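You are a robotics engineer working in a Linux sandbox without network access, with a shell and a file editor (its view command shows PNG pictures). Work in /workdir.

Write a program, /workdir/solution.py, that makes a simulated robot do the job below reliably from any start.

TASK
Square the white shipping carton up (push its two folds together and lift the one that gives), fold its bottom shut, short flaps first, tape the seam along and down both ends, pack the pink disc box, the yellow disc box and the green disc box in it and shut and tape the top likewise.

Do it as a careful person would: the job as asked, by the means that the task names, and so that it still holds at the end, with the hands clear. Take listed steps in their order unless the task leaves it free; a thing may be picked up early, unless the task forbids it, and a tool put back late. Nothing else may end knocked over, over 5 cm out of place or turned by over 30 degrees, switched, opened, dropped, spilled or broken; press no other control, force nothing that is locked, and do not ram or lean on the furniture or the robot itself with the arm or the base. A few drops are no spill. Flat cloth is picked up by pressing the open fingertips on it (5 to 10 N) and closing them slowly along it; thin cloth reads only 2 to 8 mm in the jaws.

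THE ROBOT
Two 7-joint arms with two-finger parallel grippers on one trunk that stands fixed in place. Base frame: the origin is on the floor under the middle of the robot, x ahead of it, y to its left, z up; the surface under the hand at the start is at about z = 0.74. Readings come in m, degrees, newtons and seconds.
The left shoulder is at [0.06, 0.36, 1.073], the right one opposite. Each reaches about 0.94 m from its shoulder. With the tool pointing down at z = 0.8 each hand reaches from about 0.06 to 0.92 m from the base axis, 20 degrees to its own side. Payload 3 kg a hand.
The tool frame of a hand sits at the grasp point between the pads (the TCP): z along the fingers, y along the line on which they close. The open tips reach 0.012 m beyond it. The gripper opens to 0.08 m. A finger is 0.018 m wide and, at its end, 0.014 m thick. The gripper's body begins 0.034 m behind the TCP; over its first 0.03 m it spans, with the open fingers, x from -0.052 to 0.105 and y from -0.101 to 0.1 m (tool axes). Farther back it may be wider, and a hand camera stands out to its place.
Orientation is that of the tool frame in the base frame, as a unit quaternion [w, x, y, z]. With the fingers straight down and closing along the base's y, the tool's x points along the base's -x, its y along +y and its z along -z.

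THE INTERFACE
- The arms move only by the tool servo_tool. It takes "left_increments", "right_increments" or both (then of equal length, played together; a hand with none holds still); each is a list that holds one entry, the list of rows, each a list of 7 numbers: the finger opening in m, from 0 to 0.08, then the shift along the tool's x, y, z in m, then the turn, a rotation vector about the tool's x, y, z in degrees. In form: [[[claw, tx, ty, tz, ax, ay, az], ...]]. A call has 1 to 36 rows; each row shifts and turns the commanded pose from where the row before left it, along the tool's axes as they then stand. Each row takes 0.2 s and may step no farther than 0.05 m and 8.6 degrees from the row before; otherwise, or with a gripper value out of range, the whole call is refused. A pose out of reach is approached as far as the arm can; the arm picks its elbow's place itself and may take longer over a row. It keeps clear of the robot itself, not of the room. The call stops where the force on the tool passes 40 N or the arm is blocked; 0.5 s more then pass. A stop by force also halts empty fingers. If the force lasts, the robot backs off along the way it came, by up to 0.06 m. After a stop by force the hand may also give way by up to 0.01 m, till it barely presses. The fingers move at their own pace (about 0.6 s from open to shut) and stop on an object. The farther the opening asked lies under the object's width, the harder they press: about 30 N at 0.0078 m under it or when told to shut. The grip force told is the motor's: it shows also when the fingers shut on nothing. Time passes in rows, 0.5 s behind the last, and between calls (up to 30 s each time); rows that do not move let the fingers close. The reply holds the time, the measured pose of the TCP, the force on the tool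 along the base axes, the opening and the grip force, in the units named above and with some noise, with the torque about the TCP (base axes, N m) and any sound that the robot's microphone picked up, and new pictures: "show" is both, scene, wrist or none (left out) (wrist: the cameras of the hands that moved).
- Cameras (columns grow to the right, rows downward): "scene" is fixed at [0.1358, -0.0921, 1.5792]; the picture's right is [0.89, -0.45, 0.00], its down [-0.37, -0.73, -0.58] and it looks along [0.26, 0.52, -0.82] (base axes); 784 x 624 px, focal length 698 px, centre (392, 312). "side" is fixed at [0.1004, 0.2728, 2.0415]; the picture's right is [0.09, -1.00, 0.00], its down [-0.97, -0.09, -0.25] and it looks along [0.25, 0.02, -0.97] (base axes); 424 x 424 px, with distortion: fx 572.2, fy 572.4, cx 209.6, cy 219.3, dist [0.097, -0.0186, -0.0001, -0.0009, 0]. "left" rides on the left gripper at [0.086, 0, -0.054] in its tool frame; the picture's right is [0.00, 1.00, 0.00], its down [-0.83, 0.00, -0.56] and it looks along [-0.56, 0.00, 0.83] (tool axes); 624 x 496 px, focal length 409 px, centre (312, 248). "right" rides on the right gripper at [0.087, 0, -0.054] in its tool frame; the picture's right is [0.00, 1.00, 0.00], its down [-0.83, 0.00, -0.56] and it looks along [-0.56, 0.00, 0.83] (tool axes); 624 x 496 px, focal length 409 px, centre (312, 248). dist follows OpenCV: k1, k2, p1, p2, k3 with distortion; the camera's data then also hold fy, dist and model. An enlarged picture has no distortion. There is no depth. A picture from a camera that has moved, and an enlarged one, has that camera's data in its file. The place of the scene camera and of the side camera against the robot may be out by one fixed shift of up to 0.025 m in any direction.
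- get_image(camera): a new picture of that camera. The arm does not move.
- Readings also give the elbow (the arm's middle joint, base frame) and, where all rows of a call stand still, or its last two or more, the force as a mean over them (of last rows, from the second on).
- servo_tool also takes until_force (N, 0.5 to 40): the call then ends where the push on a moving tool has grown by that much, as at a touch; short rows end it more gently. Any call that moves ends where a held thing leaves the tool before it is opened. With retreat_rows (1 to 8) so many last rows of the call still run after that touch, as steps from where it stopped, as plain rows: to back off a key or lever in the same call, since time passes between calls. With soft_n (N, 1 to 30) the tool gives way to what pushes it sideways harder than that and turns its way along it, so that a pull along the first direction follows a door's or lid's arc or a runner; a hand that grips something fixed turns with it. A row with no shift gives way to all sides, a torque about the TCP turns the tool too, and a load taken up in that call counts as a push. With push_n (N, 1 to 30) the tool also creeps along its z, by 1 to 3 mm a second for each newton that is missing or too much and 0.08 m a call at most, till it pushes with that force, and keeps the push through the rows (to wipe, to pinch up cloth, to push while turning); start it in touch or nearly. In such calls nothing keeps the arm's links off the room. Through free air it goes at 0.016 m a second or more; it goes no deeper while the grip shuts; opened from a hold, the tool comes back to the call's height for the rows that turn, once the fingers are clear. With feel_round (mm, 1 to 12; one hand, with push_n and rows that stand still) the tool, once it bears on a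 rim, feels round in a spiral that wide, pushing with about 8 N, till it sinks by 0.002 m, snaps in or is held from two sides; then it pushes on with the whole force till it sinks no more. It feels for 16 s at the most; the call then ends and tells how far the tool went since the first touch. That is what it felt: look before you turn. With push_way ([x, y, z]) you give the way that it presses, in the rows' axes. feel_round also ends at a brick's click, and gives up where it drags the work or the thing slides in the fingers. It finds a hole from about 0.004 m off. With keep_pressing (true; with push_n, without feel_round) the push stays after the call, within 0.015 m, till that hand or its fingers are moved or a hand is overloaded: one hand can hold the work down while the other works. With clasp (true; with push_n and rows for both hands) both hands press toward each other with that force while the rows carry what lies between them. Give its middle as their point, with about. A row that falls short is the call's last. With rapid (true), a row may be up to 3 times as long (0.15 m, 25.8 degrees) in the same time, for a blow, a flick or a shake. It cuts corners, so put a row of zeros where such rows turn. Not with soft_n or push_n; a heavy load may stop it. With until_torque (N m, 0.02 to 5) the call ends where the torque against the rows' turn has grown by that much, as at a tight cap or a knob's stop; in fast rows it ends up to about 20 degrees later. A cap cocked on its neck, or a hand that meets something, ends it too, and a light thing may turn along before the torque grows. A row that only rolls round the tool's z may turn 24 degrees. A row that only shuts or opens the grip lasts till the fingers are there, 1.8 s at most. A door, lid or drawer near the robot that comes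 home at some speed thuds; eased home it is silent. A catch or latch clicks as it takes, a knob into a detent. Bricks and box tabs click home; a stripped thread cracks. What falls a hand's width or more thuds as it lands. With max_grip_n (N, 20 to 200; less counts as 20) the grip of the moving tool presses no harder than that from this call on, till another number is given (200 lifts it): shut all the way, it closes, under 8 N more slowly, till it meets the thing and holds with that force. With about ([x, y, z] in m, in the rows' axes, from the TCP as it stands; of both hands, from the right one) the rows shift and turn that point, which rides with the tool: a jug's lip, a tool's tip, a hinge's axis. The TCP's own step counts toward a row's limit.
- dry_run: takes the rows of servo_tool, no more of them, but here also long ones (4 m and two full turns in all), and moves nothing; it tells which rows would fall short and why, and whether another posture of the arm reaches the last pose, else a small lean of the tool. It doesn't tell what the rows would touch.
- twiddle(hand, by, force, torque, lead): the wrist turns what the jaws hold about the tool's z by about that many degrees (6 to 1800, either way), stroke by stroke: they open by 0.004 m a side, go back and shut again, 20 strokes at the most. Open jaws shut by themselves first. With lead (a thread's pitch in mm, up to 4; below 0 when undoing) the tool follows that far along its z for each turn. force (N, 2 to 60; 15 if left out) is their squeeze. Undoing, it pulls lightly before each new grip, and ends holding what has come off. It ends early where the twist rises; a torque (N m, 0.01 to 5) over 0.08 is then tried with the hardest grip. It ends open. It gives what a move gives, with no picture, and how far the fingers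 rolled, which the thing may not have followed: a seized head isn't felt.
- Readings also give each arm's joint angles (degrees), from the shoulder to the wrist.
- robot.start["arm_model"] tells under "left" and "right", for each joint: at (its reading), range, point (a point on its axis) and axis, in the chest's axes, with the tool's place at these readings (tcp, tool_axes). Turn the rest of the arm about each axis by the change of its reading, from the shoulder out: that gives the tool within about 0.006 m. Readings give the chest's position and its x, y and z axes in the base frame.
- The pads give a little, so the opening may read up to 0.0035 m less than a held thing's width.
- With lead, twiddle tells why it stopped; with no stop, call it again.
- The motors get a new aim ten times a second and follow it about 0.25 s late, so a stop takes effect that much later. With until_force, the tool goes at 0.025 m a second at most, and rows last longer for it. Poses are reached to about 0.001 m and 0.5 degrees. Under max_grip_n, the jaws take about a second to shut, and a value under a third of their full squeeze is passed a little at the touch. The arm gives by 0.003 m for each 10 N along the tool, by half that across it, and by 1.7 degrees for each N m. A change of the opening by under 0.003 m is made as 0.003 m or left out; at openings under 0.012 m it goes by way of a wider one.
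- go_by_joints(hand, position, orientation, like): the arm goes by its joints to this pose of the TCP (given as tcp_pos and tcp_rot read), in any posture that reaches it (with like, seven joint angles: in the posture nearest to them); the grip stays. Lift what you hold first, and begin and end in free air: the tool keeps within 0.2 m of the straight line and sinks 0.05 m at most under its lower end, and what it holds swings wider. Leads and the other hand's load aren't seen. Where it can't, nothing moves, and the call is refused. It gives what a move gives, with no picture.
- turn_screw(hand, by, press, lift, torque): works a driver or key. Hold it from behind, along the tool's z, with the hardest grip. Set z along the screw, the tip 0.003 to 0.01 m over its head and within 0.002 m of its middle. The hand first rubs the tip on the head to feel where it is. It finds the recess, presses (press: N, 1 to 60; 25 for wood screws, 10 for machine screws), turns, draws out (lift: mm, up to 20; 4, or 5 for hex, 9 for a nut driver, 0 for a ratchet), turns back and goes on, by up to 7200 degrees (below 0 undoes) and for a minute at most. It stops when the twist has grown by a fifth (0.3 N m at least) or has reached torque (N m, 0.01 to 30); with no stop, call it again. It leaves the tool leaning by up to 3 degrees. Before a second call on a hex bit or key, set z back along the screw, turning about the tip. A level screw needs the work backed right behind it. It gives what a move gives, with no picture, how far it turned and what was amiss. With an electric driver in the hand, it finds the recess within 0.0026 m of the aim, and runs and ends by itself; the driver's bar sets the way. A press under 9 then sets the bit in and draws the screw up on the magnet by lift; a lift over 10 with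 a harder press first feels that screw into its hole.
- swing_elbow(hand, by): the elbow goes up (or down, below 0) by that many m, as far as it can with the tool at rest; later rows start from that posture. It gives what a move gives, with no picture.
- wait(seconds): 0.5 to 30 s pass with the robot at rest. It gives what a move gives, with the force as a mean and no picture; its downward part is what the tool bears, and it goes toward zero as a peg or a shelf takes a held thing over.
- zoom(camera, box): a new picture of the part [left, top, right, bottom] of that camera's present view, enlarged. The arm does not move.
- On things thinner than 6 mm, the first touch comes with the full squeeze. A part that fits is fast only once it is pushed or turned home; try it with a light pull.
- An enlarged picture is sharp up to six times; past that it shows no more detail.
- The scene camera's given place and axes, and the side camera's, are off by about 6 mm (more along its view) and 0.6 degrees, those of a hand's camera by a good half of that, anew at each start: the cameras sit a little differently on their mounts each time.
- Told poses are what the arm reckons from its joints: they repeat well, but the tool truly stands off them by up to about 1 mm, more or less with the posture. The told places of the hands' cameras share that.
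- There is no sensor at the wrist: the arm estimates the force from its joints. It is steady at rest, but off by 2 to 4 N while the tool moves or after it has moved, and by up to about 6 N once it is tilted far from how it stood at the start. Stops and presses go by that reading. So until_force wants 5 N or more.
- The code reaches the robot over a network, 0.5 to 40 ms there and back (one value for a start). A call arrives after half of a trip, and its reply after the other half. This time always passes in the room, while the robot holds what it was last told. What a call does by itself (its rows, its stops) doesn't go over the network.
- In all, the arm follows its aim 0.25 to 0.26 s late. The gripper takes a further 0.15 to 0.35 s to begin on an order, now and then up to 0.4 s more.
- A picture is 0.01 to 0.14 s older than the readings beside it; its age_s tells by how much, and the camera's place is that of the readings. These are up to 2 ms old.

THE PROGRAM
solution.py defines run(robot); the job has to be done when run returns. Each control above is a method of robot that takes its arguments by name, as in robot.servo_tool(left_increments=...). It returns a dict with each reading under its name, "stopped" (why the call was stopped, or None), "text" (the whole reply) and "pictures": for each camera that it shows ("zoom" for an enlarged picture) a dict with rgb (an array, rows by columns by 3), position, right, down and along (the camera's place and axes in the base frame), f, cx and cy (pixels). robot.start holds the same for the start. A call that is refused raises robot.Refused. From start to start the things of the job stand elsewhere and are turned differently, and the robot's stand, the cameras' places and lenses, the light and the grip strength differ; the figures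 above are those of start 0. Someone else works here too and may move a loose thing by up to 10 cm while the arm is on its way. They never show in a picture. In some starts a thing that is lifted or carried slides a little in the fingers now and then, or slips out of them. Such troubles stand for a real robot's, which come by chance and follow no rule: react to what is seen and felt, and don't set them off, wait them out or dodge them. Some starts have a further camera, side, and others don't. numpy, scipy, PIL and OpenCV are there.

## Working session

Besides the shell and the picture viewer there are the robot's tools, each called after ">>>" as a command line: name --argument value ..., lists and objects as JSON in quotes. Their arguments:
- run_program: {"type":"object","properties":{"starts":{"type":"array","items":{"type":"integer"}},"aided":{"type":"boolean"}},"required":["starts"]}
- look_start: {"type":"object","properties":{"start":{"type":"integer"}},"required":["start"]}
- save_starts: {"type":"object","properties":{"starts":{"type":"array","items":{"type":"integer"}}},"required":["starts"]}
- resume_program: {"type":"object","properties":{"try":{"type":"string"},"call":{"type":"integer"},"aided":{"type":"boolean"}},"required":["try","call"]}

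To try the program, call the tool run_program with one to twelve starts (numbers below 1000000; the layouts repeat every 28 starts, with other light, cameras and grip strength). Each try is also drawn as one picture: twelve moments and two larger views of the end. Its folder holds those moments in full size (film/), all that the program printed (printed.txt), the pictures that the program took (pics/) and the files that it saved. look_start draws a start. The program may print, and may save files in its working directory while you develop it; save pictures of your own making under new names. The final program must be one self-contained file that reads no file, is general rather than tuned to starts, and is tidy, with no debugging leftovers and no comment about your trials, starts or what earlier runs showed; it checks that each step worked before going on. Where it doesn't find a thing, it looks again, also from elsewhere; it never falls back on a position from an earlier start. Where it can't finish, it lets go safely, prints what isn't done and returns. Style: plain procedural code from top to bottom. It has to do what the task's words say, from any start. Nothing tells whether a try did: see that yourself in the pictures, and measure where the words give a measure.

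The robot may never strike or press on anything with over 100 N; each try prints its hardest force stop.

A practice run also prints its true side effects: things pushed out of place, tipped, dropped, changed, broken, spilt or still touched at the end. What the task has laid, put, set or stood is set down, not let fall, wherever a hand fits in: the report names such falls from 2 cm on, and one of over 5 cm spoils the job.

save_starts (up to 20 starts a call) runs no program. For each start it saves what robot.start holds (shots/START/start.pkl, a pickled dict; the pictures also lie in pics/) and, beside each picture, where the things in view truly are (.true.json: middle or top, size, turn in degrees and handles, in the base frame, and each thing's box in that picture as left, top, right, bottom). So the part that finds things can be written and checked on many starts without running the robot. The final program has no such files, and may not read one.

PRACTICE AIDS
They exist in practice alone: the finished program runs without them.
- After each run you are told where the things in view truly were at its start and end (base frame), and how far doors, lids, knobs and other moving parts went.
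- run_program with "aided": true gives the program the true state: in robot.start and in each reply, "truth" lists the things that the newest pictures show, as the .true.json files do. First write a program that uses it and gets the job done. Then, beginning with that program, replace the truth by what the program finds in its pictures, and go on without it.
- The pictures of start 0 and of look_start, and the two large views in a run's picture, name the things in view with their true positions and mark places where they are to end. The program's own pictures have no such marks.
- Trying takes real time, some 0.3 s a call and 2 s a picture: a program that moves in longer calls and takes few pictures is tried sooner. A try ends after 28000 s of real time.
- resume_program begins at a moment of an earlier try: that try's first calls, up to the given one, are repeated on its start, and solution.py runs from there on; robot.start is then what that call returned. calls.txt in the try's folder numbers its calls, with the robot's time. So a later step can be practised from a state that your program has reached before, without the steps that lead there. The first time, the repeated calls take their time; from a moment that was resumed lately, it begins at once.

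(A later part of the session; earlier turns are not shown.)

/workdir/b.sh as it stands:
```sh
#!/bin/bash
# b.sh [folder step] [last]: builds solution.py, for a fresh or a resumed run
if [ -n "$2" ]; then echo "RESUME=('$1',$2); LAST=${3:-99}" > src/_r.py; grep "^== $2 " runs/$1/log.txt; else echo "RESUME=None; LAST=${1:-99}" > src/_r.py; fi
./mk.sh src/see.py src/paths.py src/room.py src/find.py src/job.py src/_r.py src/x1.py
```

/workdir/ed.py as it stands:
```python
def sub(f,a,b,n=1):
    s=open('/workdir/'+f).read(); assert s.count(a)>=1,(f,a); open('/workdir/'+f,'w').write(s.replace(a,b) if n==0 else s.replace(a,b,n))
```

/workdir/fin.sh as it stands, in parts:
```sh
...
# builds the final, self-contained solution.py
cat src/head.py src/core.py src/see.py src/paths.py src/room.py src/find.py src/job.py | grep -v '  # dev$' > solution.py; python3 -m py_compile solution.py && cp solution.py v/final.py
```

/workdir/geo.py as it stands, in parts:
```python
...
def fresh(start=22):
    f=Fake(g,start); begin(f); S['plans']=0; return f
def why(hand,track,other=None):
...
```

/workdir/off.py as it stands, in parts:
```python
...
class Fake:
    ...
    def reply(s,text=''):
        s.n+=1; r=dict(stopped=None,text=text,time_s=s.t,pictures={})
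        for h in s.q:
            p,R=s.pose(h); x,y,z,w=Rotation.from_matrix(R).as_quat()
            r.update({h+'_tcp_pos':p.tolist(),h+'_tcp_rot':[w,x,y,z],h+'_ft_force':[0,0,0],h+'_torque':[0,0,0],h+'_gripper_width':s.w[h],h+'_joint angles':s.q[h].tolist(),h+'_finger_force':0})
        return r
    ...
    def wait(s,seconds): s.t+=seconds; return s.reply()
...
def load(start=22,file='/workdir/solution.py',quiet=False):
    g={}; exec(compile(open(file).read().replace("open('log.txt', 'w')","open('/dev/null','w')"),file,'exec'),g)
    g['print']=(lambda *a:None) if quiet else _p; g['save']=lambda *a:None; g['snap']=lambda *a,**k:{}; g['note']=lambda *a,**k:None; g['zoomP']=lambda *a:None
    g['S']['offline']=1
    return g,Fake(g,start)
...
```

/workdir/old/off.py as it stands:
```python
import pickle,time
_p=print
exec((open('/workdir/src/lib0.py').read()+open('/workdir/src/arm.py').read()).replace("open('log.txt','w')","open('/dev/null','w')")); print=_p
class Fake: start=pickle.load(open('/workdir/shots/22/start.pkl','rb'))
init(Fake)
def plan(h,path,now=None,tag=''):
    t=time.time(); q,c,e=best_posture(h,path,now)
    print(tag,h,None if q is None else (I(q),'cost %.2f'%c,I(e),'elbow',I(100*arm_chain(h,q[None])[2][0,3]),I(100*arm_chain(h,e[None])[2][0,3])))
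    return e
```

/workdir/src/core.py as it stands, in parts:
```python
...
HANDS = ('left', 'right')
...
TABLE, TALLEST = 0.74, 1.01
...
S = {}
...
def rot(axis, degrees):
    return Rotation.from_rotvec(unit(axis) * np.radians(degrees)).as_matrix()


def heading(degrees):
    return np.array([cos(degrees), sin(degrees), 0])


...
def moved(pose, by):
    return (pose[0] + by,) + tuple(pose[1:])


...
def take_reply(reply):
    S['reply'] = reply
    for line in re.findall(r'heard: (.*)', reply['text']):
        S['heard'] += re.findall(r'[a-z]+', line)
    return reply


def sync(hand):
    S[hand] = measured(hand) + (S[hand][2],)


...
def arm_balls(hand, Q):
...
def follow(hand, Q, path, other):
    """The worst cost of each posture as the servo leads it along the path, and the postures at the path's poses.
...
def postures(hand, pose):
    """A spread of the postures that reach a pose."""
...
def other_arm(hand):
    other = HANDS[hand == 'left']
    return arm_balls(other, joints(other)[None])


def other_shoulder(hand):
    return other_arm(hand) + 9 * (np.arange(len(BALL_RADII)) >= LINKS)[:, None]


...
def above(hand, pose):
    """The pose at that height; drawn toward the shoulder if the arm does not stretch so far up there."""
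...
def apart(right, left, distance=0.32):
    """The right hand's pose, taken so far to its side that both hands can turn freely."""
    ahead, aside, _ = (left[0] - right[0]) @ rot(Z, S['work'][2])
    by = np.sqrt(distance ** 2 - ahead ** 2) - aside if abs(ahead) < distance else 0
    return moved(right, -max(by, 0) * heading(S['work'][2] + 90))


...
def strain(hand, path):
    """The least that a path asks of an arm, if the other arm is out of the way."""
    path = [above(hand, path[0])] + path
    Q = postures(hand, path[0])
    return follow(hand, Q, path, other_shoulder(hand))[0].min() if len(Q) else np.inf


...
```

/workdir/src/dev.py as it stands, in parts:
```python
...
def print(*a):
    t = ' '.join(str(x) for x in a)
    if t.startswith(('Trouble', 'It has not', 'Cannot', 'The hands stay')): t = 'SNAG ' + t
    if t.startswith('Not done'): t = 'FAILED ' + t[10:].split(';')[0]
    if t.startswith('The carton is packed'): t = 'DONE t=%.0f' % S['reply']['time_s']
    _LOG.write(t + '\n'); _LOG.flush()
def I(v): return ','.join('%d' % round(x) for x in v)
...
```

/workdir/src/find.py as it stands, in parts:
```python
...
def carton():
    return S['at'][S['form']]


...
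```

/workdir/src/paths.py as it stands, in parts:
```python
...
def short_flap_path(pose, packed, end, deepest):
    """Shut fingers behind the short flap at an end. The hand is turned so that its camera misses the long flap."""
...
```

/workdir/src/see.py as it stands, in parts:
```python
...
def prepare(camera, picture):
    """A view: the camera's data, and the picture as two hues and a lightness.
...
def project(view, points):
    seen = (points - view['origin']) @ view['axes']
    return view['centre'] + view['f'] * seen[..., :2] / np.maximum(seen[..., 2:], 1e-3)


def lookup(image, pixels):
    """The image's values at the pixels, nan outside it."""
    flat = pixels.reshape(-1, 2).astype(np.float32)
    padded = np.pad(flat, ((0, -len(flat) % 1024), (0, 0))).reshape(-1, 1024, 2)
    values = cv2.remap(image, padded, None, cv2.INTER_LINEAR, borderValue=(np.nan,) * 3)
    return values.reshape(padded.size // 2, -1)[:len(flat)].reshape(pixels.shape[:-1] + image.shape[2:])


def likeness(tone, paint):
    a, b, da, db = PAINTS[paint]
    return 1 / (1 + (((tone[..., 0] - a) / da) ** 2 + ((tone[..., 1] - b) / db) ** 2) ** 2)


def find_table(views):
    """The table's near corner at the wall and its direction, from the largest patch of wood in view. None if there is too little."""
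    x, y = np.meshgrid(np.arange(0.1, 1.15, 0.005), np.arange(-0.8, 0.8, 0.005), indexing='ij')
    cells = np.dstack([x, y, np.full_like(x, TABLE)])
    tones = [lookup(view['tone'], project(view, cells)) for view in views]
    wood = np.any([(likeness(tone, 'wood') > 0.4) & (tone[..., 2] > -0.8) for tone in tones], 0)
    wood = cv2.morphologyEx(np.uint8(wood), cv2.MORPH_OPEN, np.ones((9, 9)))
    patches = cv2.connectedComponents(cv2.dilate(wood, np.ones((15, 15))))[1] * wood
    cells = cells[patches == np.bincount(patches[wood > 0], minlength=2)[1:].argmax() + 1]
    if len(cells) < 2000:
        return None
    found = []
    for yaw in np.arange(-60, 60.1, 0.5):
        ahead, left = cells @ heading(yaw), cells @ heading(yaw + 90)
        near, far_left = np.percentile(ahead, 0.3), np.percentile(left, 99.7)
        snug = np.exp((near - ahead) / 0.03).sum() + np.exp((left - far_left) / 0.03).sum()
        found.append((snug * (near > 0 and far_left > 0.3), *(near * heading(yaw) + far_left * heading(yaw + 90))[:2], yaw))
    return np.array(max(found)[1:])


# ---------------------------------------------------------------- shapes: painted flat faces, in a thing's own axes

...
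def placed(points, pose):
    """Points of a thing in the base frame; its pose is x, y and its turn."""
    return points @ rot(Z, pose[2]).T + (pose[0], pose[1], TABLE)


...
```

```bash
cd /workdir; grep -n -B3 -A14 "held thing left" runs/096_start81/log.txt | cut -c1-330 | head -40; cat t23.py t24.py; cat gv.py; cat sim.py
```

```text
59-     !! t=522.4 heard: snap
60-    119,40:4 119,40:4 118,40:4 116,40:5 114,40:6R 114,25:5R 114,8:5R 94,16:-7 94,14:0R 78,12:3R 55,13:1R 30,13:1R 0,13:0R 30,12:2RR 60,12:4R 94,13:0RR 121,2:0 119,8:0 119,8:1 118,8:0 116,8:0 114,8:0 113,8:-1 111,8:-3 110,8:-4R 110,25:-3R 110,40:-4 108,40:-5R 109,40:-1 109,40:1 109,40:1 109,40:-1S
61-     !! t=539.4 heard: thud
62:     !! t=539.4 stopped in row 8 (right hand): the held thing left the tool; the commanded pose is now the measured one
63-[down] t=540.9 | R p=402,-567,957 e=0,0,0 F=-2,-2,-1 g=0.0
64-  see stanslee 623,-292,-6,3,90,90,87,71 q0.54 err -3,-1,0
65-     truth  fbf=90 bbf=90 rbf=90 rw=87 lbf=90 | C 637,-220,860 yaw 174 tilt 90
66-     tape [1.0, 1.0]
67-     tape [1.0, 1.0]
68-     tape [0.8]
69-SNAG It has not worked to tape the bottom.
70-  see tapegun 151,-631,182 q0.55 
71-SNAG Trouble while trying to tape the bottom: the arms have no postures for the next move.
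72-   <snag> lbf=90 fbf=90 bbf=90 rbf=90 rw=87 | C 637,-220,860 yaw 174 tilt 90
73-[snag] t=557.8 | L p=458,6,1281 e=0,1,-1 F=1,-1,1 q=-3,-14,37,103,14,79,-28 | R p=814,-312,1148 e=0,0,0 F=0,-2,0 q=0,39,7,52,-6,84,-168
74-  see stanslee 624,-292,-6,3,90,90,70,70 q0.55 err -2,-1,0
75-     truth  fbf=90 bbf=90 rbf=90 rw=87 lbf=90 | C 637,-220,860 yaw 174 tilt 90
76-     tape [1.0, 1.0]
from t5 import *
L=pickle.load(open('v/layouts.pkl','rb'))
def job(s):
    f=fresh(s); st=f.start; S['casts']={}; S['mounts']=np.zeros((2,6))
    V=[prepare(c,st['pictures'][c]) for c in ('left','right','scene')]
    tb=find_table(V); yaw=tb[2]; near=tb[:2]@heading(yaw)[:2]; left=tb[:2]@heading(yaw+90)[:2]
    c=(near*heading(yaw)+left*heading(yaw+90))[:2]; w=L[s%28]['at']['wall']
    e=np.r_[(c-w[:2])@rot(Z,w[2])[:2,:2]*1e3,yaw-w[2]]
    return s,'%d:%s'%(s,I(e)),np.abs(e/(15,15,2)).max(),np.round([S['casts'][c] for c in ('left','right','scene')],2).tolist()
if __name__=='__main__':
    with Pool(2) as P: R=P.map(job,sorted(int(d) for d in os.listdir('shots') if int(d)>27))
    print(' '.join(r[1] for r in R))
    for r in R:
        if r[2]>1.5: print(r)
from t5 import *
rows=[]
for s in map(int,sys.argv[1:]):
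    f=fresh(s); st=f.start; S['casts']={}; S['mounts']=np.zeros((2,6))
    V=[prepare(c,st['pictures'][c]) for c in ('left','right','scene')]
    x, y = np.meshgrid(np.arange(1.15,0.1,-0.005), np.arange(0.8,-0.8,-0.005), indexing='ij'); cells = np.dstack([x, y, np.full_like(x, TABLE)])
    ims=[]
    for v,c in zip(V,('left','right','scene')):
        px=project(v,cells); t=lookup(v['tone'],px); w=(likeness(t,'wood')>.4)&(t[...,2]>-.8)
        im=np.nan_to_num(lookup(st['pictures'][c]['rgb'].astype(np.float32),px))[...,::-1]; im[w]=im[w]*.7+(0,70,0); ims.append(im)
    rows+=[np.hstack([cv2.resize(st['pictures'][c]['rgb'][...,::-1],(320,250)) for c in ('left','right','scene')]),np.hstack(ims)]
cv2.imwrite('v/a.png',np.clip(np.vstack(rows),0,255).astype(np.uint8))
"""gv.py folder n [n...]: draws the noted poses into the looks of a run -> v/a.png"""
import sys,os; os.environ['OMP_NUM_THREADS']='1'
from vis import *
for f in ('paths','room'): exec(open('src/%s.py'%f).read())
def getg(folder,n):
    pics,T,K=pickle.load(open('runs/%s/g%02d.pkl'%(folder,n),'rb')); S.update(K)
    return [dict(prepare(c,p),rgb=p['rgb']) for c,p in pics.items() if c in HANDS],T
if __name__=='__main__':
    out=[]
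    for n in sys.argv[2:]:
        V,T=getg(sys.argv[1],int(n.rstrip('-')))
        out+=draw(V,[] if n.endswith('-') else [(SHAPES[k],p) for k,p in S['at'].items() if k in SHAPES])
    if len(out)%2: out.append(out[0]*0)
    cv2.imwrite('v/a.png',np.vstack([np.hstack(out[i:i+2])[100:] for i in range(0,len(out),2)]))
"""Offline kinematic run of the whole job: python3 sim.py [-v] [-s seed] layouts"""
import sys,os,time,pickle,traceback
args=sys.argv[1:]; VERB='-v' in args; args=[a for a in args if a!='-v']; SEED=0; LASTK=99
if '-s' in args: i=args.index('-s'); SEED=int(args[i+1]); del args[i:i+2]
if '-l' in args: i=args.index('-l'); LASTK=int(args[i+1]); del args[i:i+2]
sys.argv=sys.argv[:1]
from t5 import *
import geo; G=geo.g
def sim(s):
    S.clear(); S['offline']=1; f=fresh(s); S.update(pickle.load(open('v/layouts.pkl','rb'))[s]); S['plans']=0; out=[]; rng=np.random.default_rng(s+100*SEED); t0=time.time(); A=S['at']
    if SEED:
        for n in COLOURS+('tape gun','flat carton'): A[n]=A[n]+rng.normal(0,1,3)*(.006,.006,3)
    st=dict(k=0,bad={},n=0)
    def P(*a):
        t=' '.join(str(x) for x in a)
        if VERB or any(w in t for w in ('SNAG','work ','flat ','shift','stand ')) and 'not done' not in t: out.append('[%d]'%st['k']+t.replace('Trouble while trying to ','')[:1700 if 'TRACK' in t else 170])
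    def flag(kind,v,worse=min):
        k=(st['k'],kind); st['bad'][k]=worse(st['bad'].get(k,v),v)
    def watch(f):
        B={h:arm_balls(h,f.q[h][None])[0] for h in HANDS}
        g=np.linalg.norm(B['left'][:,None]-B['right'],axis=2)-BALL_RADII[:,None]-BALL_RADII; g[HAND:,HAND:]=1
        if g.min()<.008: flag('arms',int(g.min()*1e3))
        if os.environ.get('QK')==str(st['k']) and np.abs(f.q['left']-st.get('ql',0)).max()>6: st['ql']=f.q['left']; out.append('Q '+I(f.q['left'])+' p '+I(f.pose('left')[0]*1e3))
        for h in HANDS:
            w=(S['wall'][1]-B[h]@S['wall'][0]-BALL_RADII)[LINKS:].min()
            if w<.004: flag('wall',int(w*1e3))
            lo,hi=np.array(S['arms'][h]['range']).T; m=np.minimum(f.q[h]-lo,hi-f.q[h])
            if m.min()<1: flag(h[0]+'lim%d'%(m.argmin()+1),int(m.min()))
            if h in f.cmd:
                e=np.linalg.norm(f.pose(h)[0]-f.cmd[h][0])
                if e>.003 and f.cmd[h][0][2]<1.06 or e>.045: flag(h[0]+'miss',int(e*1e3),max)
    f.watch=watch
    def tp(hand,rank,byj,track):
        if rank>3: flag(hand[0]+'rank',round(float(rank),1),max)
        if os.environ.get('QK')==str(st['k']) and hand=='left': P('   TRACK',' | '.join(I(q) for q in track))
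        if VERB: P('   reach',hand,'%.1f'%rank,'J' if byj else 's',I(track[0]),'->',I(track[-1]))
    def find(*guesses,sights=None):
        next(iter(sights or [0]),None); name,pose=guesses[0]; pose=np.array(pose,float)
        if len(guesses)>1 and name not in BOXES:
            pose[:3]+=rng.normal(0,1,3)*(.003,.003,1)
            if name=='standing sleeve' and st['k']==4: pose[2]+=3
            if st['k']==14 and 1: pose[:2]-=.012*heading(pose[2])[:2]
            if st['k']==15: pose[:2]-=.01*heading(pose[2]+90)[:2]
            if name=='flat carton': pose[2]=guesses[0][1][2]+rng.normal(0,1.5)
        A[name]=pose; return name,[0]
    def force(h):
        st['n']+=h=='left'; return heading(S['work'][2]+90)*st['n']*6*(h=='left')
    def roll(top,ahead,*keys):
        G['work'](right=[rolling(top,ahead,*k) for k in keys],step=0.01,turn=6); w,h,l=keys[-1]
        r=['rip']*int(abs(w)<.1115 and h<.0125)+['snap']*int(w>0 and h<-.03 and l<=28); S['heard']+=r; return r
    def is_packed(c): G['park'](*HANDS); del A[c]; return True
    def fit_flaps(v,sh,pose,fl): return pose
    def set_jaws(h,o): G['work'](**{h:S[h][:2]+(o,)}); return o
    G.update(print=P,trace=lambda *h:None,trace_plan=tp,find=find,look=lambda *h:[0],seen_again=lambda n,*h:A[n],grip=lambda h,*a:set_jaws(h,0.),
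             force=force,roll=roll,fit_flaps=fit_flaps,refine=lambda v,s,p,r:p,shows_tape=lambda *a:True,brief=lambda T:'',trouble=lambda:None,gun_check=lambda:None)
    G.setdefault('plan0',G['plan']); PL=[]
    def plan_spy(*a): PL.append(a); return G['plan0'](*a)
    G['plan']=plan_spy
    def explain(hand,path,standing,working=None):
        now=joints(hand)[None]; Q=postures(hand,path[0]); other=standing if working is None else working
        P('PLAN',hand,'now',I(now[0]),'to',I(path[0][0]*1e3),'n=%d'%len(Q),'paired' if working is not None else '','servo way %.1f'%follow(hand,now,[S[hand],path[0]],standing)[0][0])
        if len(Q):
            c,tr=follow(hand,Q,path,other); k=c.argmin(); mid=now+(Q[k]-now)*np.linspace(.1,.9,7)[:,None]
            P('  cost %.1f jway %s'%(c[k],I(posture_cost(hand,mid,standing[0]))),'along',I([posture_cost(hand,q[None],other[min(i,len(other)-1)],len(other)>1)[0] for i,q in enumerate(tr[k])]))
            geo.print=P; cs=[posture_cost(hand,q[None],other[min(i,len(other)-1)],len(other)>1)[0] for i,q in enumerate(tr[k])]; i=int(np.argmax(cs)); why(hand,tr[k][i:i+1],other[min(i,len(other)-1):]); why(hand,mid[posture_cost(hand,mid,standing[0]).argmax()][None],standing)
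    S.update(T={},slots=SLOTS,form='flat carton',work=np.r_[placed(np.array([0.2,-0.43,0]),A['wall'])[:2],A['wall'][2]])
    res='ok'; S['lead']=HANDS[int(S['work'][1] < -0.1)]
    try:
        G['park'](*HANDS)
        for k,step in enumerate(G['STEPS']):
            if k==0 or k>LASTK: continue
            st['k']=k; step=list(step)
            if step[2] is G['is_packed']: step[2]=is_packed
            st['failed']=0
            try: step[1](*step[3:]); ok=step[2] is None or step[2](*step[3:])
            except Snag as e:
                P('SNAG',e); ok=False
                if VERB:
                    for a in PL[-3:]: explain(*a)
            if not ok: res='FAIL %d'%k; break
    except Exception: res='CRASH '+traceback.format_exc()
    bad=' '.join('%d:%s=%s'%(k,n,v) for (k,n),v in st['bad'].items())
    if VERB: return '\n'.join(['%2d %s'%(s,res)]+out+[bad])
    short=' '.join(' '.join(o.split()[1:4]) if 'SNAG' not in o else o for o in out).replace('work','W').replace('flat','F').replace('shift ','').replace('stand ','').replace('right ','R').replace('left ','L')
    return '%2d %s %.0fs | %s | %s'%(s,res,time.time()-t0,short,bad)
if __name__=='__main__':
    L=[int(a) for a in args] or [k for k in range(28) if k not in (8,25)]
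    with Pool(2) as Pl:
        for r in Pl.imap(sim,L,1): print(r,flush=True)
```

>>> save_starts --starts '[62,70,81,58,56,57,59,60,61,63,64,65]'

```text
shots/62: start.pkl, pics/000_scene.true.json, pics/000_right.true.json, pics/000_left.true.json, pics/000_side.true.json
shots/70: start.pkl, pics/000_scene.true.json, pics/000_right.true.json, pics/000_left.true.json, pics/000_side.true.json
shots/81: start.pkl, pics/000_scene.true.json, pics/000_right.true.json, pics/000_left.true.json, pics/000_side.true.json
shots/58: start.pkl, pics/000_scene.true.json, pics/000_right.true.json, pics/000_left.true.json, pics/000_side.true.json
shots/56: start.pkl, pics/000_scene.true.json, pics/000_right.true.json, pics/000_left.true.json, pics/000_side.true.json
shots/57: start.pkl, pics/000_scene.true.json, pics/000_right.true.json, pics/000_left.true.json, pics/000_side.true.json
shots/59: start.pkl, pics/000_scene.true.json, pics/000_right.true.json, pics/000_left.true.json, pics/000_side.true.json
shots/60: start.pkl, pics/000_scene.true.json, pics/000_right.true.json, pics/000_left.true.json, pics/000_side.true.json
shots/61: start.pkl, pics/000_scene.true.json, pics/000_right.true.json, pics/000_left.true.json, pics/000_side.true.json
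shots/63: start.pkl, pics/000_scene.true.json, pics/000_right.true.json, pics/000_left.true.json, pics/000_side.true.json
shots/64: start.pkl, pics/000_scene.true.json, pics/000_right.true.json, pics/000_left.true.json, pics/000_side.true.json
shots/65: start.pkl, pics/000_scene.true.json, pics/000_right.true.json, pics/000_left.true.json, pics/000_side.true.json
```

```bash
cd /workdir; python3 t23.py 2>&1 | tail; python3 t24.py 62
```

```text
(1004, '1004:-4,24,0', np.float64(1.615670331422002), [[-0.05, 0.02], [-0.14, -0.06], [0.0, 0.02]])
(1006, '1006:13,29,0', np.float64(1.9390152104889147), [[0.05, 0.07], [0.0, 0.03], [-0.01, 0.01]])
(1007, '1007:30,-10,0', np.float64(2.0000000000000053), [[0.03, 0.07], [0.02, 0.07], [-0.01, 0.02]])
(1014, '1014:-30,-7,0', np.float64(1.9852536039793849), [[-0.02, 0.03], [0.03, 0.03], [0.0, 0.04]])
(1015, '1015:36,15,-1', np.float64(2.432821325895422), [[0.07, 0.05], [0.05, 0.05], [0.01, 0.01]])
(1019, '1019:-14,32,0', np.float64(2.152578575646144), [[-0.02, 0.03], [0.0, 0.01], [0.0, 0.04]])
(1024, '1024:8,-26,2', np.float64(1.7054057556750675), [[0.05, 0.05], [0.01, 0.04], [0.01, 0.03]])
(1033, '1033:-1,38,0', np.float64(2.5175006532947943), [[-0.04, -0.02], [-0.02, -0.02], [-0.02, -0.02]])
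(1036, '1036:-20,55,0', np.float64(3.6666666666666625), [[0.01, 0.02], [0.03, 0.06], [0.05, 0.06]])
(1044, '1044:-8,-23,0', np.float64(1.5414825451432632), [[-0.03, 0.02], [-0.02, 0.02], [0.02, 0.04]])
```

View /workdir/v/a.png

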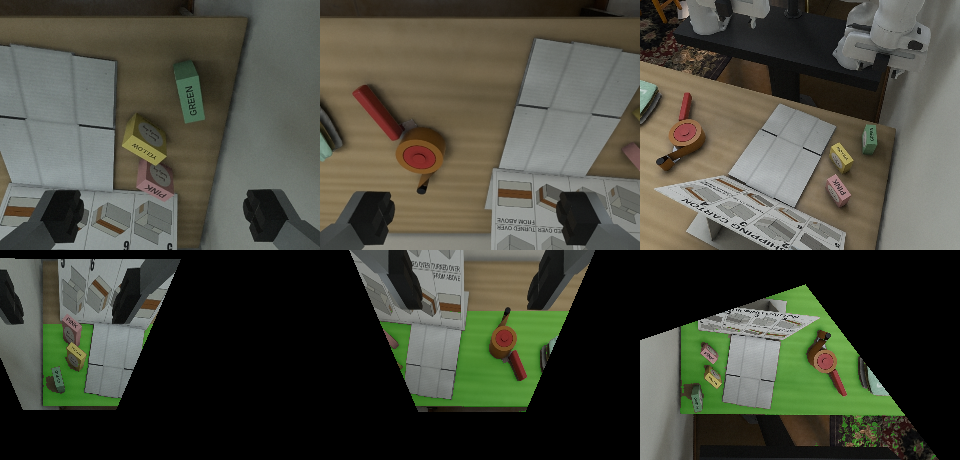

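```bash
cd /workdir; cat > t26.py <<'E'
from t5 import *
L=pickle.load(open('v/layouts.pkl','rb'))
def job(s):
    f=fresh(s); st=f.start; S['casts']={}; S['mounts']=np.zeros((2,6))
    V=[prepare(c,st['pictures'][c]) for c in ('left','right','scene')]
    x, y = np.meshgrid(np.arange(0.1, 1.15, 0.005), np.arange(-0.8, 0.8, 0.005), indexing='ij')
    cells = np.dstack([x, y, np.full_like(x, TABLE)])
    tones = [lookup(view['tone'], project(view, cells)) for view in V]
    ws=[(likeness(tone, 'wood') > 0.4) & (tone[..., 2] > -0.8) for tone in tones]
    wood = cv2.morphologyEx(np.uint8(np.any(ws,0)), cv2.MORPH_OPEN, np.ones((9, 9)))
    patches = cv2.connectedComponents(cv2.dilate(wood, np.ones((15, 15))))[1] * wood
    w=L[s%28]['at']['wall']; rel=(cells-placed(0*Z,w))@rot(Z,w[2]); on=(rel[...,0]>-.03)&(rel[...,1]<.03)
    out=[]
    two=np.sum(ws,0)>=2
    for k in range(1,patches.max()+1):
        m=patches==k
        if m.any(): out.append((int(m.sum()),round(on[m].mean(),2),round(two[m].mean(),2)))
    return s,sorted(out,reverse=True)
if __name__=='__main__':
    with Pool(2) as P: R=P.map(job,sorted(int(d) for d in os.listdir('shots')))
    for s,o in R:
        if len(o)>1 or o[0][1]<.995: print(s,[(a,float(b),float(c)) for a,b,c in o])
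    print(len(R))
E
python3 t26.py
```

```text
1 [(9678, 1.0, 0.59), (1180, 1.0, 0.0)]
3 [(8260, 1.0, 0.5), (1677, 1.0, 0.0)]
4 [(10852, 1.0, 0.46), (666, 1.0, 0.0), (264, 1.0, 0.0)]
6 [(11414, 1.0, 0.39), (486, 1.0, 0.0)]
9 [(11266, 1.0, 0.56), (186, 1.0, 0.0)]
10 [(11420, 1.0, 0.68), (399, 1.0, 0.0)]
14 [(13198, 1.0, 0.32), (261, 1.0, 0.0)]
16 [(12993, 1.0, 0.46), (846, 1.0, 0.0)]
26 [(10185, 1.0, 0.59), (1554, 1.0, 0.0)]
27 [(12513, 1.0, 0.41), (1433, 1.0, 0.0)]
59 [(6209, 1.0, 0.43), (3947, 1.0, 0.39)]
62 [(10160, 0.93, 0.47), (4228, 0.97, 0.53)]
1002 [(8967, 1.0, 0.73), (493, 1.0, 0.0)]
1005 [(7762, 1.0, 0.47), (198, 0.0, 0.0)]
1006 [(12837, 0.99, 0.3), (1975, 0.97, 0.0)]
1007 [(10980, 1.0, 0.47), (194, 1.0, 0.0)]
1011 [(8906, 1.0, 0.55), (90, 1.0, 0.0)]
1022 [(14099, 1.0, 0.44), (462, 1.0, 0.0)]
1024 [(10940, 1.0, 0.37), (335, 1.0, 0.0)]
1025 [(11482, 1.0, 0.36), (1283, 1.0, 0.0)]
1033 [(12939, 0.99, 0.34)]
1036 [(7610, 0.95, 0.39), (4655, 1.0, 0.0)]
1061 [(8954, 1.0, 0.51), (574, 0.0, 0.0), (74, 0.0, 0.0)]
1100 [(9127, 1.0, 0.51), (916, 1.0, 0.0)]
80
```

```bash
cd /workdir; cp -r src old/src096; python3 - <<'E'
from ed import sub
old=open('src/see.py').read()
a=old.index('def find_table(views):'); b=old.index('# ---------------------------------------------------------------- shapes')
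new='''def wood_edge(depths):
    """Where the wood ends, given how far out each of its cells lies: much of it is just inside, little beyond. Also tells how clearly."""
    counts, edges = np.histogram(depths, np.arange(-1.5, 1.5, 0.005))
    beyond = len(depths) - np.cumsum(counts)
    clear = np.convolve(counts, np.exp(-np.arange(20) / 6))[:len(counts)] - 0.25 * beyond
    return edges[clear.argmax() + 1], clear.max()


def find_table(views):
    """The table's near corner at the wall and its direction, from the wood in view. None if there is too little."""
    x, y = np.meshgrid(np.arange(0.1, 1.15, 0.005), np.arange(-0.8, 0.8, 0.005), indexing='ij')
    cells = np.dstack([x, y, np.full_like(x, TABLE)])
    tones = [lookup(view['tone'], project(view, cells)) for view in views]
    wood = np.any([(likeness(tone, 'wood') > 0.4) & (tone[..., 2] > -0.8) for tone in tones], 0)
    cells = cells[cv2.morphologyEx(np.uint8(wood), cv2.MORPH_OPEN, np.ones((9, 9))) > 0]
    found = []
    for yaw in np.arange(-60, 60.1, 0.5):
        (near, clear), (left, clear_too) = (wood_edge(cells @ heading(yaw + side)) for side in (180, 90))
        if near < 0 and left > S['left'][0] @ heading(yaw + 90) - 0.03:
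            found.append((clear + clear_too, *(left * heading(yaw + 90) - near * heading(yaw))[:2], yaw))
    return np.array(max(found)[1:]) if found and len(cells) > 2000 else None


'''
open('src/see.py','w').write(old[:a]+new+old[b:])
E
cat > t23.py <<'E'
from t5 import *
L=pickle.load(open('v/layouts.pkl','rb'))
def job(s):
    f=fresh(s); st=f.start; S['casts']={}; S['mounts']=np.zeros((2,6))
    V=[prepare(c,st['pictures'][c]) for c in ('left','right','scene')]
    tb=find_table(V); w=L[s%28]['at']['wall']
    if tb is None: return s,'%d:None'%s,99,0
    e=np.r_[(tb[:2]-w[:2])@rot(Z,w[2])[:2,:2]*1e3,tb[2]-w[2]]
    return s,'%d:%s'%(s,I(e)),np.abs(e/(15,15,2)).max(),(placed(0*Z,tb)-S['left'][0])@heading(tb[2]+90)
if __name__=='__main__':
    with Pool(2) as P: R=P.map(job,sorted(int(d) for d in os.listdir('shots')))
    print(' '.join(r[1] for r in R)); print('least hand-wall',sorted(round(r[3],3) for r in R)[:6])
E
python3 t23.py
```

```text
0:-5,5,0 1:3,-26,2 2:-3,-2,0 3:3,-40,0 4:5,-10,0 5:1,-11,0 6:-1,-3,0 7:-5,2,0 8:8,-8,0 9:5,2,0 10:5,1,0 11:19,1,-2 12:7,3,-1 13:0,5,0 14:1,-7,0 15:-1,-9,2 16:-5,-5,0 17:6,-18,0 18:1,-17,2 19:9,-4,-1 20:0,-27,0 21:6,5,-2 22:3,3,-1 23:-3,2,0 24:-4,-1,0 25:2,-8,0 26:10,4,-1 27:-5,0,0 53:17,-22,-2 56:-16,22,0 57:-3,7,2 58:-3,12,0 59:7,-8,-2 60:-5,3,0 61:-35,14,1 62:-36,-10,-2 63:20,13,0 64:-2,-68,0 65:-5,10,0 70:6,-10,0 81:-3,-29,2 1000:-10,10,0 1001:19,-4,-3 1002:-1,-5,0 1003:-13,12,0 1004:-9,4,0 1005:-3,-35,2 1006:9,27,1 1007:25,-12,0 1008:0,-5,0 1009:-3,-2,1 1010:2,-3,0 1011:2,0,-1 1012:5,-37,0 1013:-16,-7,2 1014:-29,-35,6 1015:41,12,-2 1016:-2,-8,0 1017:-3,-25,4 1018:-25,-10,0 1019:-11,9,-1 1020:-1,-17,2 1021:11,-57,0 1022:1,0,-2 1023:5,-11,3 1024:17,-25,2 1025:3,-58,2 1026:17,6,-4 1027:4,1,-1 1033:6,17,0 1036:-19,53,0 1044:-5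,-189,1 1061:7,-18,0 1064:-15,-7,0 1072:-3,-20,2 1089:7,-25,3 1100:8,-8,0 1117:-4,-10,2 1128:-7,-75,2 1145:16,-93,0
least hand-wall [np.float64(0.046), np.float64(0.05), np.float64(0.06), np.float64(0.073), np.float64(0.076), np.float64(0.08)]
```

```bash
cd /workdir; cp old/src096/see.py src/see.py; python3 - <<'E'
from ed import sub
sub('src/see.py','''from the largest patch of wood in view.''','''from the larger patches of wood in view.''')
sub('src/see.py','''    cells = cells[patches == np.bincount(patches[wood > 0], minlength=2)[1:].argmax() + 1]
''','''    cells = cells[np.bincount(patches.ravel())[patches] * wood > 900]
''')
sub('src/see.py','''snug * (near > 0 and far_left > 0.3)''','''snug * (near > 0 and far_left > S['left'][0] @ heading(yaw + 90) - 0.03)''')
E
python3 t23.py; python3 - <<'E'
import pickle,glob,re,numpy as np
L=pickle.load(open('/workdir/v/layouts.pkl','rb'))
o=[]
for d in sorted(glob.glob('/workdir/runs/0[89]*_start*')):
    try: t=re.findall(r'   table (\S+)',open(d+'/log.txt').read())
    except: continue
    if not t: continue
    s=int(d.split('start')[1]); v=np.array(eval(t[0]),float); w=L[s%28]['at']['wall']*(1e3,1e3,1)
    o.append('%d:%d,%d,%d'%(s,*(v-w)))
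print(' '.join(o))
E
```

```text
0:0,0,0 1:0,0,0 2:0,0,0 3:0,0,0 4:11,9,-2 5:0,0,0 6:0,0,0 7:0,0,0 8:0,0,0 9:0,0,0 10:0,0,0 11:0,0,0 12:0,0,0 13:0,0,0 14:-3,-1,0 15:0,0,0 16:0,0,0 17:0,0,0 18:0,0,0 19:0,0,0 20:0,0,0 21:0,0,0 22:0,0,0 23:0,0,0 24:0,0,0 25:0,0,0 26:0,0,0 27:0,0,0 53:11,11,-2 56:-20,20,1 57:-8,2,2 58:2,19,0 59:12,2,-2 60:0,10,0 61:-37,6,2 62:-41,-12,-1 63:20,20,0 64:-4,-26,0 65:0,5,0 70:7,25,-2 81:-4,-15,0 1000:-5,20,0 1001:6,0,-2 1002:3,-2,-1 1003:-10,5,0 1004:-4,24,0 1005:8,-4,-2 1006:13,31,0 1007:30,-10,0 1008:5,7,0 1009:2,-7,1 1010:-3,4,0 1011:5,-1,-1 1012:10,-13,0 1013:-10,0,0 1014:-30,-7,0 1015:36,15,-1 1016:-7,-10,0 1017:-2,5,0 1018:-20,-10,0 1019:-14,32,0 1020:-15,-1,1 1021:15,0,0 1022:6,0,-2 1023:2,-12,3 1024:8,-26,2 1025:-7,-4,1 1026:3,7,-2 1027:9,11,-1 1033:-1,38,0 1036:-20,50,0 1044:-8,-23,0 1061:5,-4,0 1064:-16,2,0 1072:-4,-17,1 1089:6,-4,1 1100:3,14,0 1117:-5,10,1 1128:-8,-4,0 1145:-2,9,1
least hand-wall [np.float64(0.093), np.float64(0.095), np.float64(0.095), np.float64(0.096), np.float64(0.096), np.float64(0.097)]
28:-5,6,0 31:8,0,-1 39:-7,8,-1 40:0,-2,0 41:29,-1,0 42:6,7,-1 43:-1,-8,2 44:15,-17,0 46:3,0,-1 47:11,-5,-1 48:-3,7,0 49:15,12,-5 29:4,0,1 30:-1,-1,0 31:8,0,-1 32:10,-13,0 33:-13,-3,1 34:0,-21,-1 37:5,3,0 45:6,11,-1 50:3,-3,-1 51:-1,5,0 52:-5,2,0 55:4,-16,0 35:3,3,0 36:1,-14,0 38:0,-1,0 54:8,8,0 56:-3,7,0 57:2,-3,1 58:-2,-1,0 59:8,2,-1 60:11,-11,0 61:-15,0,1 62:-21,-429,-15 63:5,2,0 64:1,-16,0 65:7,2,0 70:6,6,-1 81:23,-9,-1
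```

```bash
cd /workdir; python3 - <<'E'
from ed import sub
sub('src/see.py',"heading(yaw + 90) - 0.03)","heading(yaw + 90))")
E
cat t5.py geo.py | head -90; cat t22.py; grep -n "work\|table" runs/096_start70/log.txt | head -4
```

```text
import os; os.environ['OMP_NUM_THREADS']='1'; os.environ['OPENBLAS_NUM_THREADS']='1'
os.system('./b.sh')
from geo import *
from lay import things
import pickle,time,sys
from multiprocessing import Pool
def setup(s):
    f=fresh(s); st=f.start; S['casts']={}; S['mounts']=np.zeros((2,6))
    V=[prepare(c,st['pictures'][c]) for c in ('scene','left','right')]
    tb=find_table(V); yaw=tb[2]; near=tb[:2]@heading(yaw)[:2]; left=tb[:2]@heading(yaw+90)[:2]; S['inward']=heading(yaw); S['corner']=near*heading(yaw)+left*heading(yaw+90)+TABLE*Z; S['wall']=(heading(yaw+90),left+.012)
    T,B=things(s); A=S['at']={c:np.r_[b['centre'][:2],b['yaw']] for c,b in zip(COLOURS,B)}; A['wall']=np.r_[S['corner'][:2],yaw]
    sh,sp=SHAPES['leaflet'],SPOTS['leaflet']; A['leaflet']=best_fit(V[1:],sh,search(V,sp,table_places(.013,.3,.65),yaw+np.arange(-25,26,5)))
    if s<12:
        pics,_=pickle.load(open('runs/053_start%d/g01_survey.pkl'%s,'rb')); A['leaflet']=spot('leaflet',None,[prepare(c,pics[c]) for c in HANDS])[0]
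    if s==19: A['leaflet']=np.array([.8,.2,0])
    g=T.get('red tape gun'); sh,sp=SHAPES['tape gun'],SPOTS['tape gun']
    A['tape gun']=np.r_[g['centre'][:2],g['yaw']] if g else best_fit(V[1:],sh,search(V,sp,table_places(.013),yaw+np.arange(-40,41,5)))
    c=T['white shipping carton']; A['flat carton']=np.r_[(np.array(c['centre'])+0.07*heading(c['yaw']))[:2],c['yaw']+90]
    S['lane']=S['wall'][1]-placed(0*Z,A['tape gun'])@S['wall'][0]
    return f
def job(s):
    setup(s); t=time.time(); A=S['at']; K=[1e3,1e3,1]; o='%2d'%s
    try:
        w=choose_work_place(); o+=' | work %s %s %.0fs'%(I(w*K),S['dbg'],time.time()-t); t=time.time()
        p=choose_flat_place(A['flat carton'],w); o+=' | flat %s>%s %s %.0fs'%(I(A['flat carton']*K),I(p*K),S['dbg'],time.time()-t)
        return o,dict(A,work=w,target=p)
    except Snag as e: return o+' none',dict(A)
if __name__=='__main__':
    L=[int(a) for a in sys.argv[1:]] or range(28)
    R=[]
    with Pool(2) as P:
        for r in P.imap(job,L,1): R.append(r); print(r[0],flush=True)
    pickle.dump({s:r[1] for s,r in zip(L,R)},open('v/places.pkl','wb'))
import numpy as np, itertools
from off import load
g,_=load(quiet=True); globals().update({k:v for k,v in g.items() if k not in ('print',)})
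def box(x,y,z,R=np.eye(3),t=np.zeros(3),name=''):
    lo,hi=np.array([x,y,z]).T; return (t+R@((lo+hi)/2),R,(hi-lo)/2,name)
def hand(pose,fingers=True):
    p,R,o=pose
    b=[((-.021,.021),(-.102,.102),(-.064,-.034),'body'),((-.03,.03),(-.1,.1),(-.1,-.064),'body2'),((-.052,-.02),(-.022,.022),(-.08,-.045),'block'),
       ((.075,.111),(-.019,.019),(-.085,-.05),'cam'),((.03,.09),(-.008,.008),(-.115,-.075),'stalk'),((-.045,.045),(-.045,.045),(-.29,-.1),'link')]
    if fingers: b+=[((-.009,.009),(o/2,o/2+.014),(-.034,.012),'f1'),((-.009,.009),(-o/2-.014,-o/2),(-.034,.012),'f2')]
    return [box(x,y,z,R,p,n) for x,y,z,n in b]
U=np.array([v for v in itertools.product(np.linspace(-1,1,11),repeat=3) if sum(abs(np.array(v))==1)>=2])
def pts(b): return b[0]+(U*b[2])@b[1].T
def sd(P,b):
    q=np.abs((P-b[0])@b[1])-b[2]; return np.linalg.norm(np.maximum(q,0),axis=1)+np.minimum(q.max(1),0)
def sat(a,b):
    ax=np.vstack([a[1].T,b[1].T,np.cross(a[1].T[:,None],b[1].T[None]).reshape(-1,3)]); n=np.linalg.norm(ax,axis=1); ax=ax[n>1e-6]/n[n>1e-6,None]
    return (np.abs(ax@(a[0]-b[0]))-np.abs(ax@a[1])@a[2]-np.abs(ax@b[1])@b[2]).max()
def gap(A,B): return min((round(sat(a,b)*1000,1),a[3],b[3]) for a in A for b in B)
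def flap(rim,inward,half,width,angle,drop=0,name='flap'):
    d=sin(angle)*inward+cos(angle)*Z; side=np.cross(Z,inward); R=np.column_stack([d,side,np.cross(d,side)])
    return box((0,.07),(-width,width),(-.0015,.0015),R,rim-half*inward-drop*Z,name)
def walls(rim,ahead,h=0.1):
    R=np.column_stack([ahead,np.cross(Z,ahead),Z])
    return [box((-.103,.103),(s*.0715-.0015,s*.0715+.0015),(-h,0),R,rim,'long') for s in (1,-1)]+[box((s*.1015-.0015,s*.1015+.0015),(-.073,.073),(-h,-.0035),R,rim,'short') for s in (1,-1)]
from off import Fake
NB='col s1 s2 sh up el el f3 f2 b13 b6 b0 wr t245 t2 t15 hb hb hb cam tip'.split()
def fresh(start=22):
    f=Fake(g,start); begin(f); S['plans']=0; return f
def why(hand,track,other=None):
    low,high=np.array(S['arms'][hand]['range']).T; low[3]=25
    for k,q in enumerate(track):
        a=arm_balls(hand,q[None])[0]; m=np.minimum(q-low,high-q); w=S['wall'][1]-a@S['wall'][0]-BALL_RADII
        s='  %s %-30s lim q%d %2d wall %s %d low %d'%(hand[0],I(q),m.argmin()+1,m.min(),NB[w.argmin()],w.min()*1000,((a[:,2]-BALL_RADII)[:13].min()-TABLE)*1000)
        if other is not None:
            b=other[min(k,len(other)-1)]; G=np.linalg.norm(a[:,None]-b[None],axis=2)-BALL_RADII[:,None]-BALL_RADII; G[13:,13:]=1
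            i,j=np.unravel_index(G.argmin(),G.shape); s+=' gap %s-%s %d'%(NB[i],NB[j],G.min()*1000)
        print(s)
def best_pair(left,right,show=True):
    found=[]
    for way in plan('left',left,other_arm('left')+[0,-5,0])[:5]:
        found+=[(way[0]+s[0],way,s) for s in plan('right',right,arm_balls('left',way[1]))[:1]]
    if not found: return 99
    c,l,r=min(found,key=lambda e:e[0])
    if show: print('ranks %.1f %.1f'%(l[0],r[0])); why('left',l[1]); why('right',r[1],arm_balls('left',l[1]))
    return c
from t5 import *
import geo; G=geo.g
fresh(10); S.update(pickle.load(open('runs/089_start38/state11.pkl','rb'))); S['offline']=1
A=S['at']; A['pink']=np.array([.600,.264,165]); print({k:I(v*np.r_[1e3,1e3,np.ones(len(v)-2)]) for k,v in A.items()})
box=A['pink']; R=[]
for way, askew, off, lean in list(lattice((0, 180), (0, -15, 15, -30, 30, -44, 44), (-0.012, 0, 0.012), np.arange(-45,46,15)))+list(lattice([0],(90,270),[0],np.arange(-75,76,15))):
    h=box_grasp(box+way*Z,askew,off,lean)
    gaps={n:int(1e3*room(hand_points(*(raised(h,by) for by in (0,.025,.05,.09,.13))),[n])) for n in other_things('pink')}
    R.append((min(gaps.values()),min(gaps,key=gaps.get),way,askew,off,lean,h))
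for r in sorted(R,key=lambda r:-r[0])[:14]: print(r[:6],'%.1f'%strain('left',[r[6]]))
1:== 0 look the table over t=0 call=0 g=0 cpu=0
2:   table 371,586,0
10:   work 556,130,-6 0.3+0.5 n=11 gaps 57,76,106,52,66 0.0,0.0,0.3,0.0,0.0,0.0,0.0,0.0,0.0,0.0
33:SNAG It has not worked to fold the short bottom flaps.
```

```bash
cd /workdir; cat > t27.py <<'E'
from t5 import *
import geo; G=geo.g
f=fresh(70); st=pickle.load(open('runs/096_start70/state04.pkl','rb')); S.update(st); S['offline']=1; S['robot']=f
f.q['left']=np.array([5,-30,0,129,3,79,-56.]); f.q['right']=np.array([6,-18,32,115,10,77,-14.]); f.cmd={}
take_reply(f.reply() if hasattr(f,'reply') else f.wait(seconds=1))
for h in HANDS: sync(h)
pose=carton(); print(I(pose*np.r_[1e3,1e3,np.ones(6)]),S['lead'])
far, near = (short_flap_path(pose, False, end, 105) for end in (1, -1))
for nm,(left,right) in (('farL',(far,near)),('nearL',(near,far))):
  for ahead,distance in ((0,.32),(.1,.32),(0,.22)):
    l, r = [above('left', left[0])] * 2 + left[::5], [above('right', right[0])] + right[::5]
    r.insert(0, apart(moved(r[0], ahead * heading(S['work'][2])), l[0], distance))
    P=plan('left', l, other_shoulder('left')); print(nm,ahead,distance,'left',[round(p[0],1) for p in P],'strain R',strain('right',r))
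    for rank,track,_ in P[:4]:
        Q=postures('right',r[0]); c,tr=follow('right',Q,r,arm_balls('left',track)); W=plan('right',r,other_arm('right'),arm_balls('left',track))
        print('    ',I(track[0]),'right cost %.1f'%c.min(),len(W))
  rank,track,_=P[0]; c,tr=follow('right',Q,r,arm_balls('left',track)); why('left',track); why('right',tr[c.argmin()],arm_balls('left',track))
E
grep -n "class Fake" -A28 off.py | head -50; python3 t27.py
```

```text
6:class Fake:
7-    Refused=Refused
8-    def __init__(s,g,start):
9-        s.g=g; s.start=pickle.load(open('/workdir/shots/%d/start.pkl'%start,'rb')); s.t=0; s.n=0; s.offline=True
10-        s.q={h:np.array(s.start[h+'_joint angles'],float) for h in g['HANDS']}; s.w={h:0.08 for h in s.q}; s.cmd={}; s.watch=None
11-    def pose(s,h):
12-        p,R=s.g['arm_chain'](h,s.q[h][None])[:2]; return p[0],Rotation.from_matrix(R[0]).as_matrix()
13-    def reply(s,text=''):
14-        s.n+=1; r=dict(stopped=None,text=text,time_s=s.t,pictures={})
15-        for h in s.q:
16-            p,R=s.pose(h); x,y,z,w=Rotation.from_matrix(R).as_quat()
17-            r.update({h+'_tcp_pos':p.tolist(),h+'_tcp_rot':[w,x,y,z],h+'_ft_force':[0,0,0],h+'_torque':[0,0,0],h+'_gripper_width':s.w[h],h+'_joint angles':s.q[h].tolist(),h+'_finger_force':0})
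18-        return r
19-    def servo_tool(s,left_increments=None,right_increments=None,**k):
20-        inc={h:v[0] for h,v in (('left',left_increments),('right',right_increments)) if v}
21-        for i in range(len(next(iter(inc.values())))):
22-            for h in inc:
23-                r=inc[h][i]; assert np.linalg.norm(r[1:4])<=0.05 and np.linalg.norm(r[4:])<=8.6 and 0<=r[0]<=0.08,r
24-                p,R=s.cmd.get(h) or s.g['S'].get('cmd0',{}).get(h) or (np.array(s.start[h+'_tcp_pos']),Rotation.from_quat(np.roll(s.start[h+'_tcp_rot'],-1)).as_matrix())
25-                p=p+R@r[1:4]; R=R@Rotation.from_rotvec(r[4:],degrees=True).as_matrix(); s.cmd[h]=(p,R); s.w[h]=r[0]
26-                s.q[h]=s.g['arm_solve'](h,s.q[h][None],p,R,4)[0][0]
27-            s.t+=0.2
28-            if s.watch: s.watch(s)
29-        s.t+=0.5
30-        return s.reply()
31-    def go_by_joints(s,hand,position,orientation,like):
32-        s.q[hand]=np.array(like); s.cmd[hand]=s.pose(hand); s.t+=4; return s.reply()
33-    def swing_elbow(s,hand,by): return s.reply()
34-    def wait(s,seconds): s.t+=seconds; return s.reply()
555,129,-6,2,0,0,-2,1 left
farL 0 0.32 left [np.float64(0.0), np.float64(0.5), np.float64(0.5), np.float64(0.5), np.float64(0.5), np.float64(0.5), np.float64(0.5), np.float64(0.6), np.float64(0.6), np.float64(0.6), np.float64(0.6), np.float64(0.6)] strain R 0.0032525321410801786
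     16,35,6,63,1,97,-99 right cost 23.6 0
     18,35,2,63,3,97,-100 right cost 24.4 0
     17,35,4,63,1,97,-99 right cost 24.0 0
     21,35,-3,63,5,97,-101 right cost 25.6 0
farL 0.1 0.32 left [np.float64(0.0), np.float64(0.5), np.float64(0.5), np.float64(0.5), np.float64(0.5), np.float64(0.5), np.float64(0.5), np.float64(0.6), np.float64(0.6), np.float64(0.6), np.float64(0.6), np.float64(0.6)] strain R 0.005301150299401088
     16,35,6,63,1,97,-99 right cost 23.6 0
     18,35,2,63,3,97,-100 right cost 24.4 0
     17,35,4,63,1,97,-99 right cost 24.0 0
     21,35,-3,63,5,97,-101 right cost 25.6 0
farL 0 0.22 left [np.float64(0.0), np.float64(0.5), np.float64(0.5), np.float64(0.5), np.float64(0.5), np.float64(0.5), np.float64(0.5), np.float64(0.6), np.float64(0.6), np.float64(0.6), np.float64(0.6), np.float64(0.6)] strain R 0.002353749699496192
     16,35,6,63,1,97,-99 right cost 23.6 0
     18,35,2,63,3,97,-100 right cost 24.4 0
     17,35,4,63,1,97,-99 right cost 24.0 0
     21,35,-3,63,5,97,-101 right cost 25.6 0
  l 16,35,6,63,1,97,-99            lim q4 38 wall s1 106 low 138
  l 16,35,6,63,1,97,-99            lim q4 38 wall s1 106 low 138
  l 16,38,5,79,0,78,-100           lim q4 53 wall s1 106 low 138
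  l 15,34,6,84,1,77,-100           lim q4 59 wall s1 106 low 138
  l 15,33,6,86,2,81,-100           lim q4 61 wall s1 106 low 138
  l 15,32,6,88,3,83,-100           lim q4 62 wall s1 106 low 138
  l 15,34,7,88,4,85,-100           lim q4 63 wall s1 106 low 138
  l 15,36,7,89,4,85,-100           lim q2 63 wall s1 106 low 138
  r 54,6,4,109,-16,59,5            lim q4 64 wall hb 392 low 138 gap t245-f3 3
  r 54,6,4,109,-16,59,5            lim q4 64 wall hb 392 low 138 gap t245-f3 3
  r 54,16,2,118,-21,41,12          lim q4 55 wall hb 392 low 138 gap t245-el 26
  r 53,17,2,116,-22,42,10          lim q4 58 wall hb 394 low 138 gap t245-f2 36
  r 54,18,0,115,-27,40,13          lim q4 59 wall hb 396 low 138 gap b0-b13 32
  r 55,20,-3,114,-33,37,17         lim q4 60 wall hb 398 low 138 gap b0-b13 25
  r 56,23,-6,113,-40,34,22         lim q4 60 wall hb 399 low 138 gap b0-b13 20
  r 57,25,-8,113,-44,32,26         lim q4 60 wall hb 399 low 138 gap b0-b6 17
nearL 0 0.32 left [np.float64(0.8), np.float64(1.2), np.float64(1.2), np.float64(1.2), np.float64(1.2), np.float64(1.3), np.float64(1.3), np.float64(1.3), np.float64(1.3), np.float64(1.3), np.float64(1.4), np.float64(1.4)] strain R 96.16244591351219
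     -13,-41,44,147,27,53,72 right cost 96.2 0
     -10,-39,42,147,25,52,74 right cost 96.2 0
     -11,-40,42,147,26,52,73 right cost 96.2 0
     -12,-40,43,147,27,53,73 right cost 96.2 0
nearL 0.1 0.32 left [np.float64(0.8), np.float64(1.2), np.float64(1.2), np.float64(1.2), np.float64(1.2), np.float64(1.3), np.float64(1.3), np.float64(1.3), np.float64(1.3), np.float64(1.3), np.float64(1.4), np.float64(1.4)] strain R infTraceback (most recent call last):
  File "/workdir/t27.py", line 16, in <module>
    print('    ',I(track[0]),'right cost %.1f'%c.min(),len(W))
                                               ~~~~~^^
    return umr_minimum(a, axis, None, out, keepdims, initial, where)
ValueError: zero-size array to reduction operation minimum which has no identity
```

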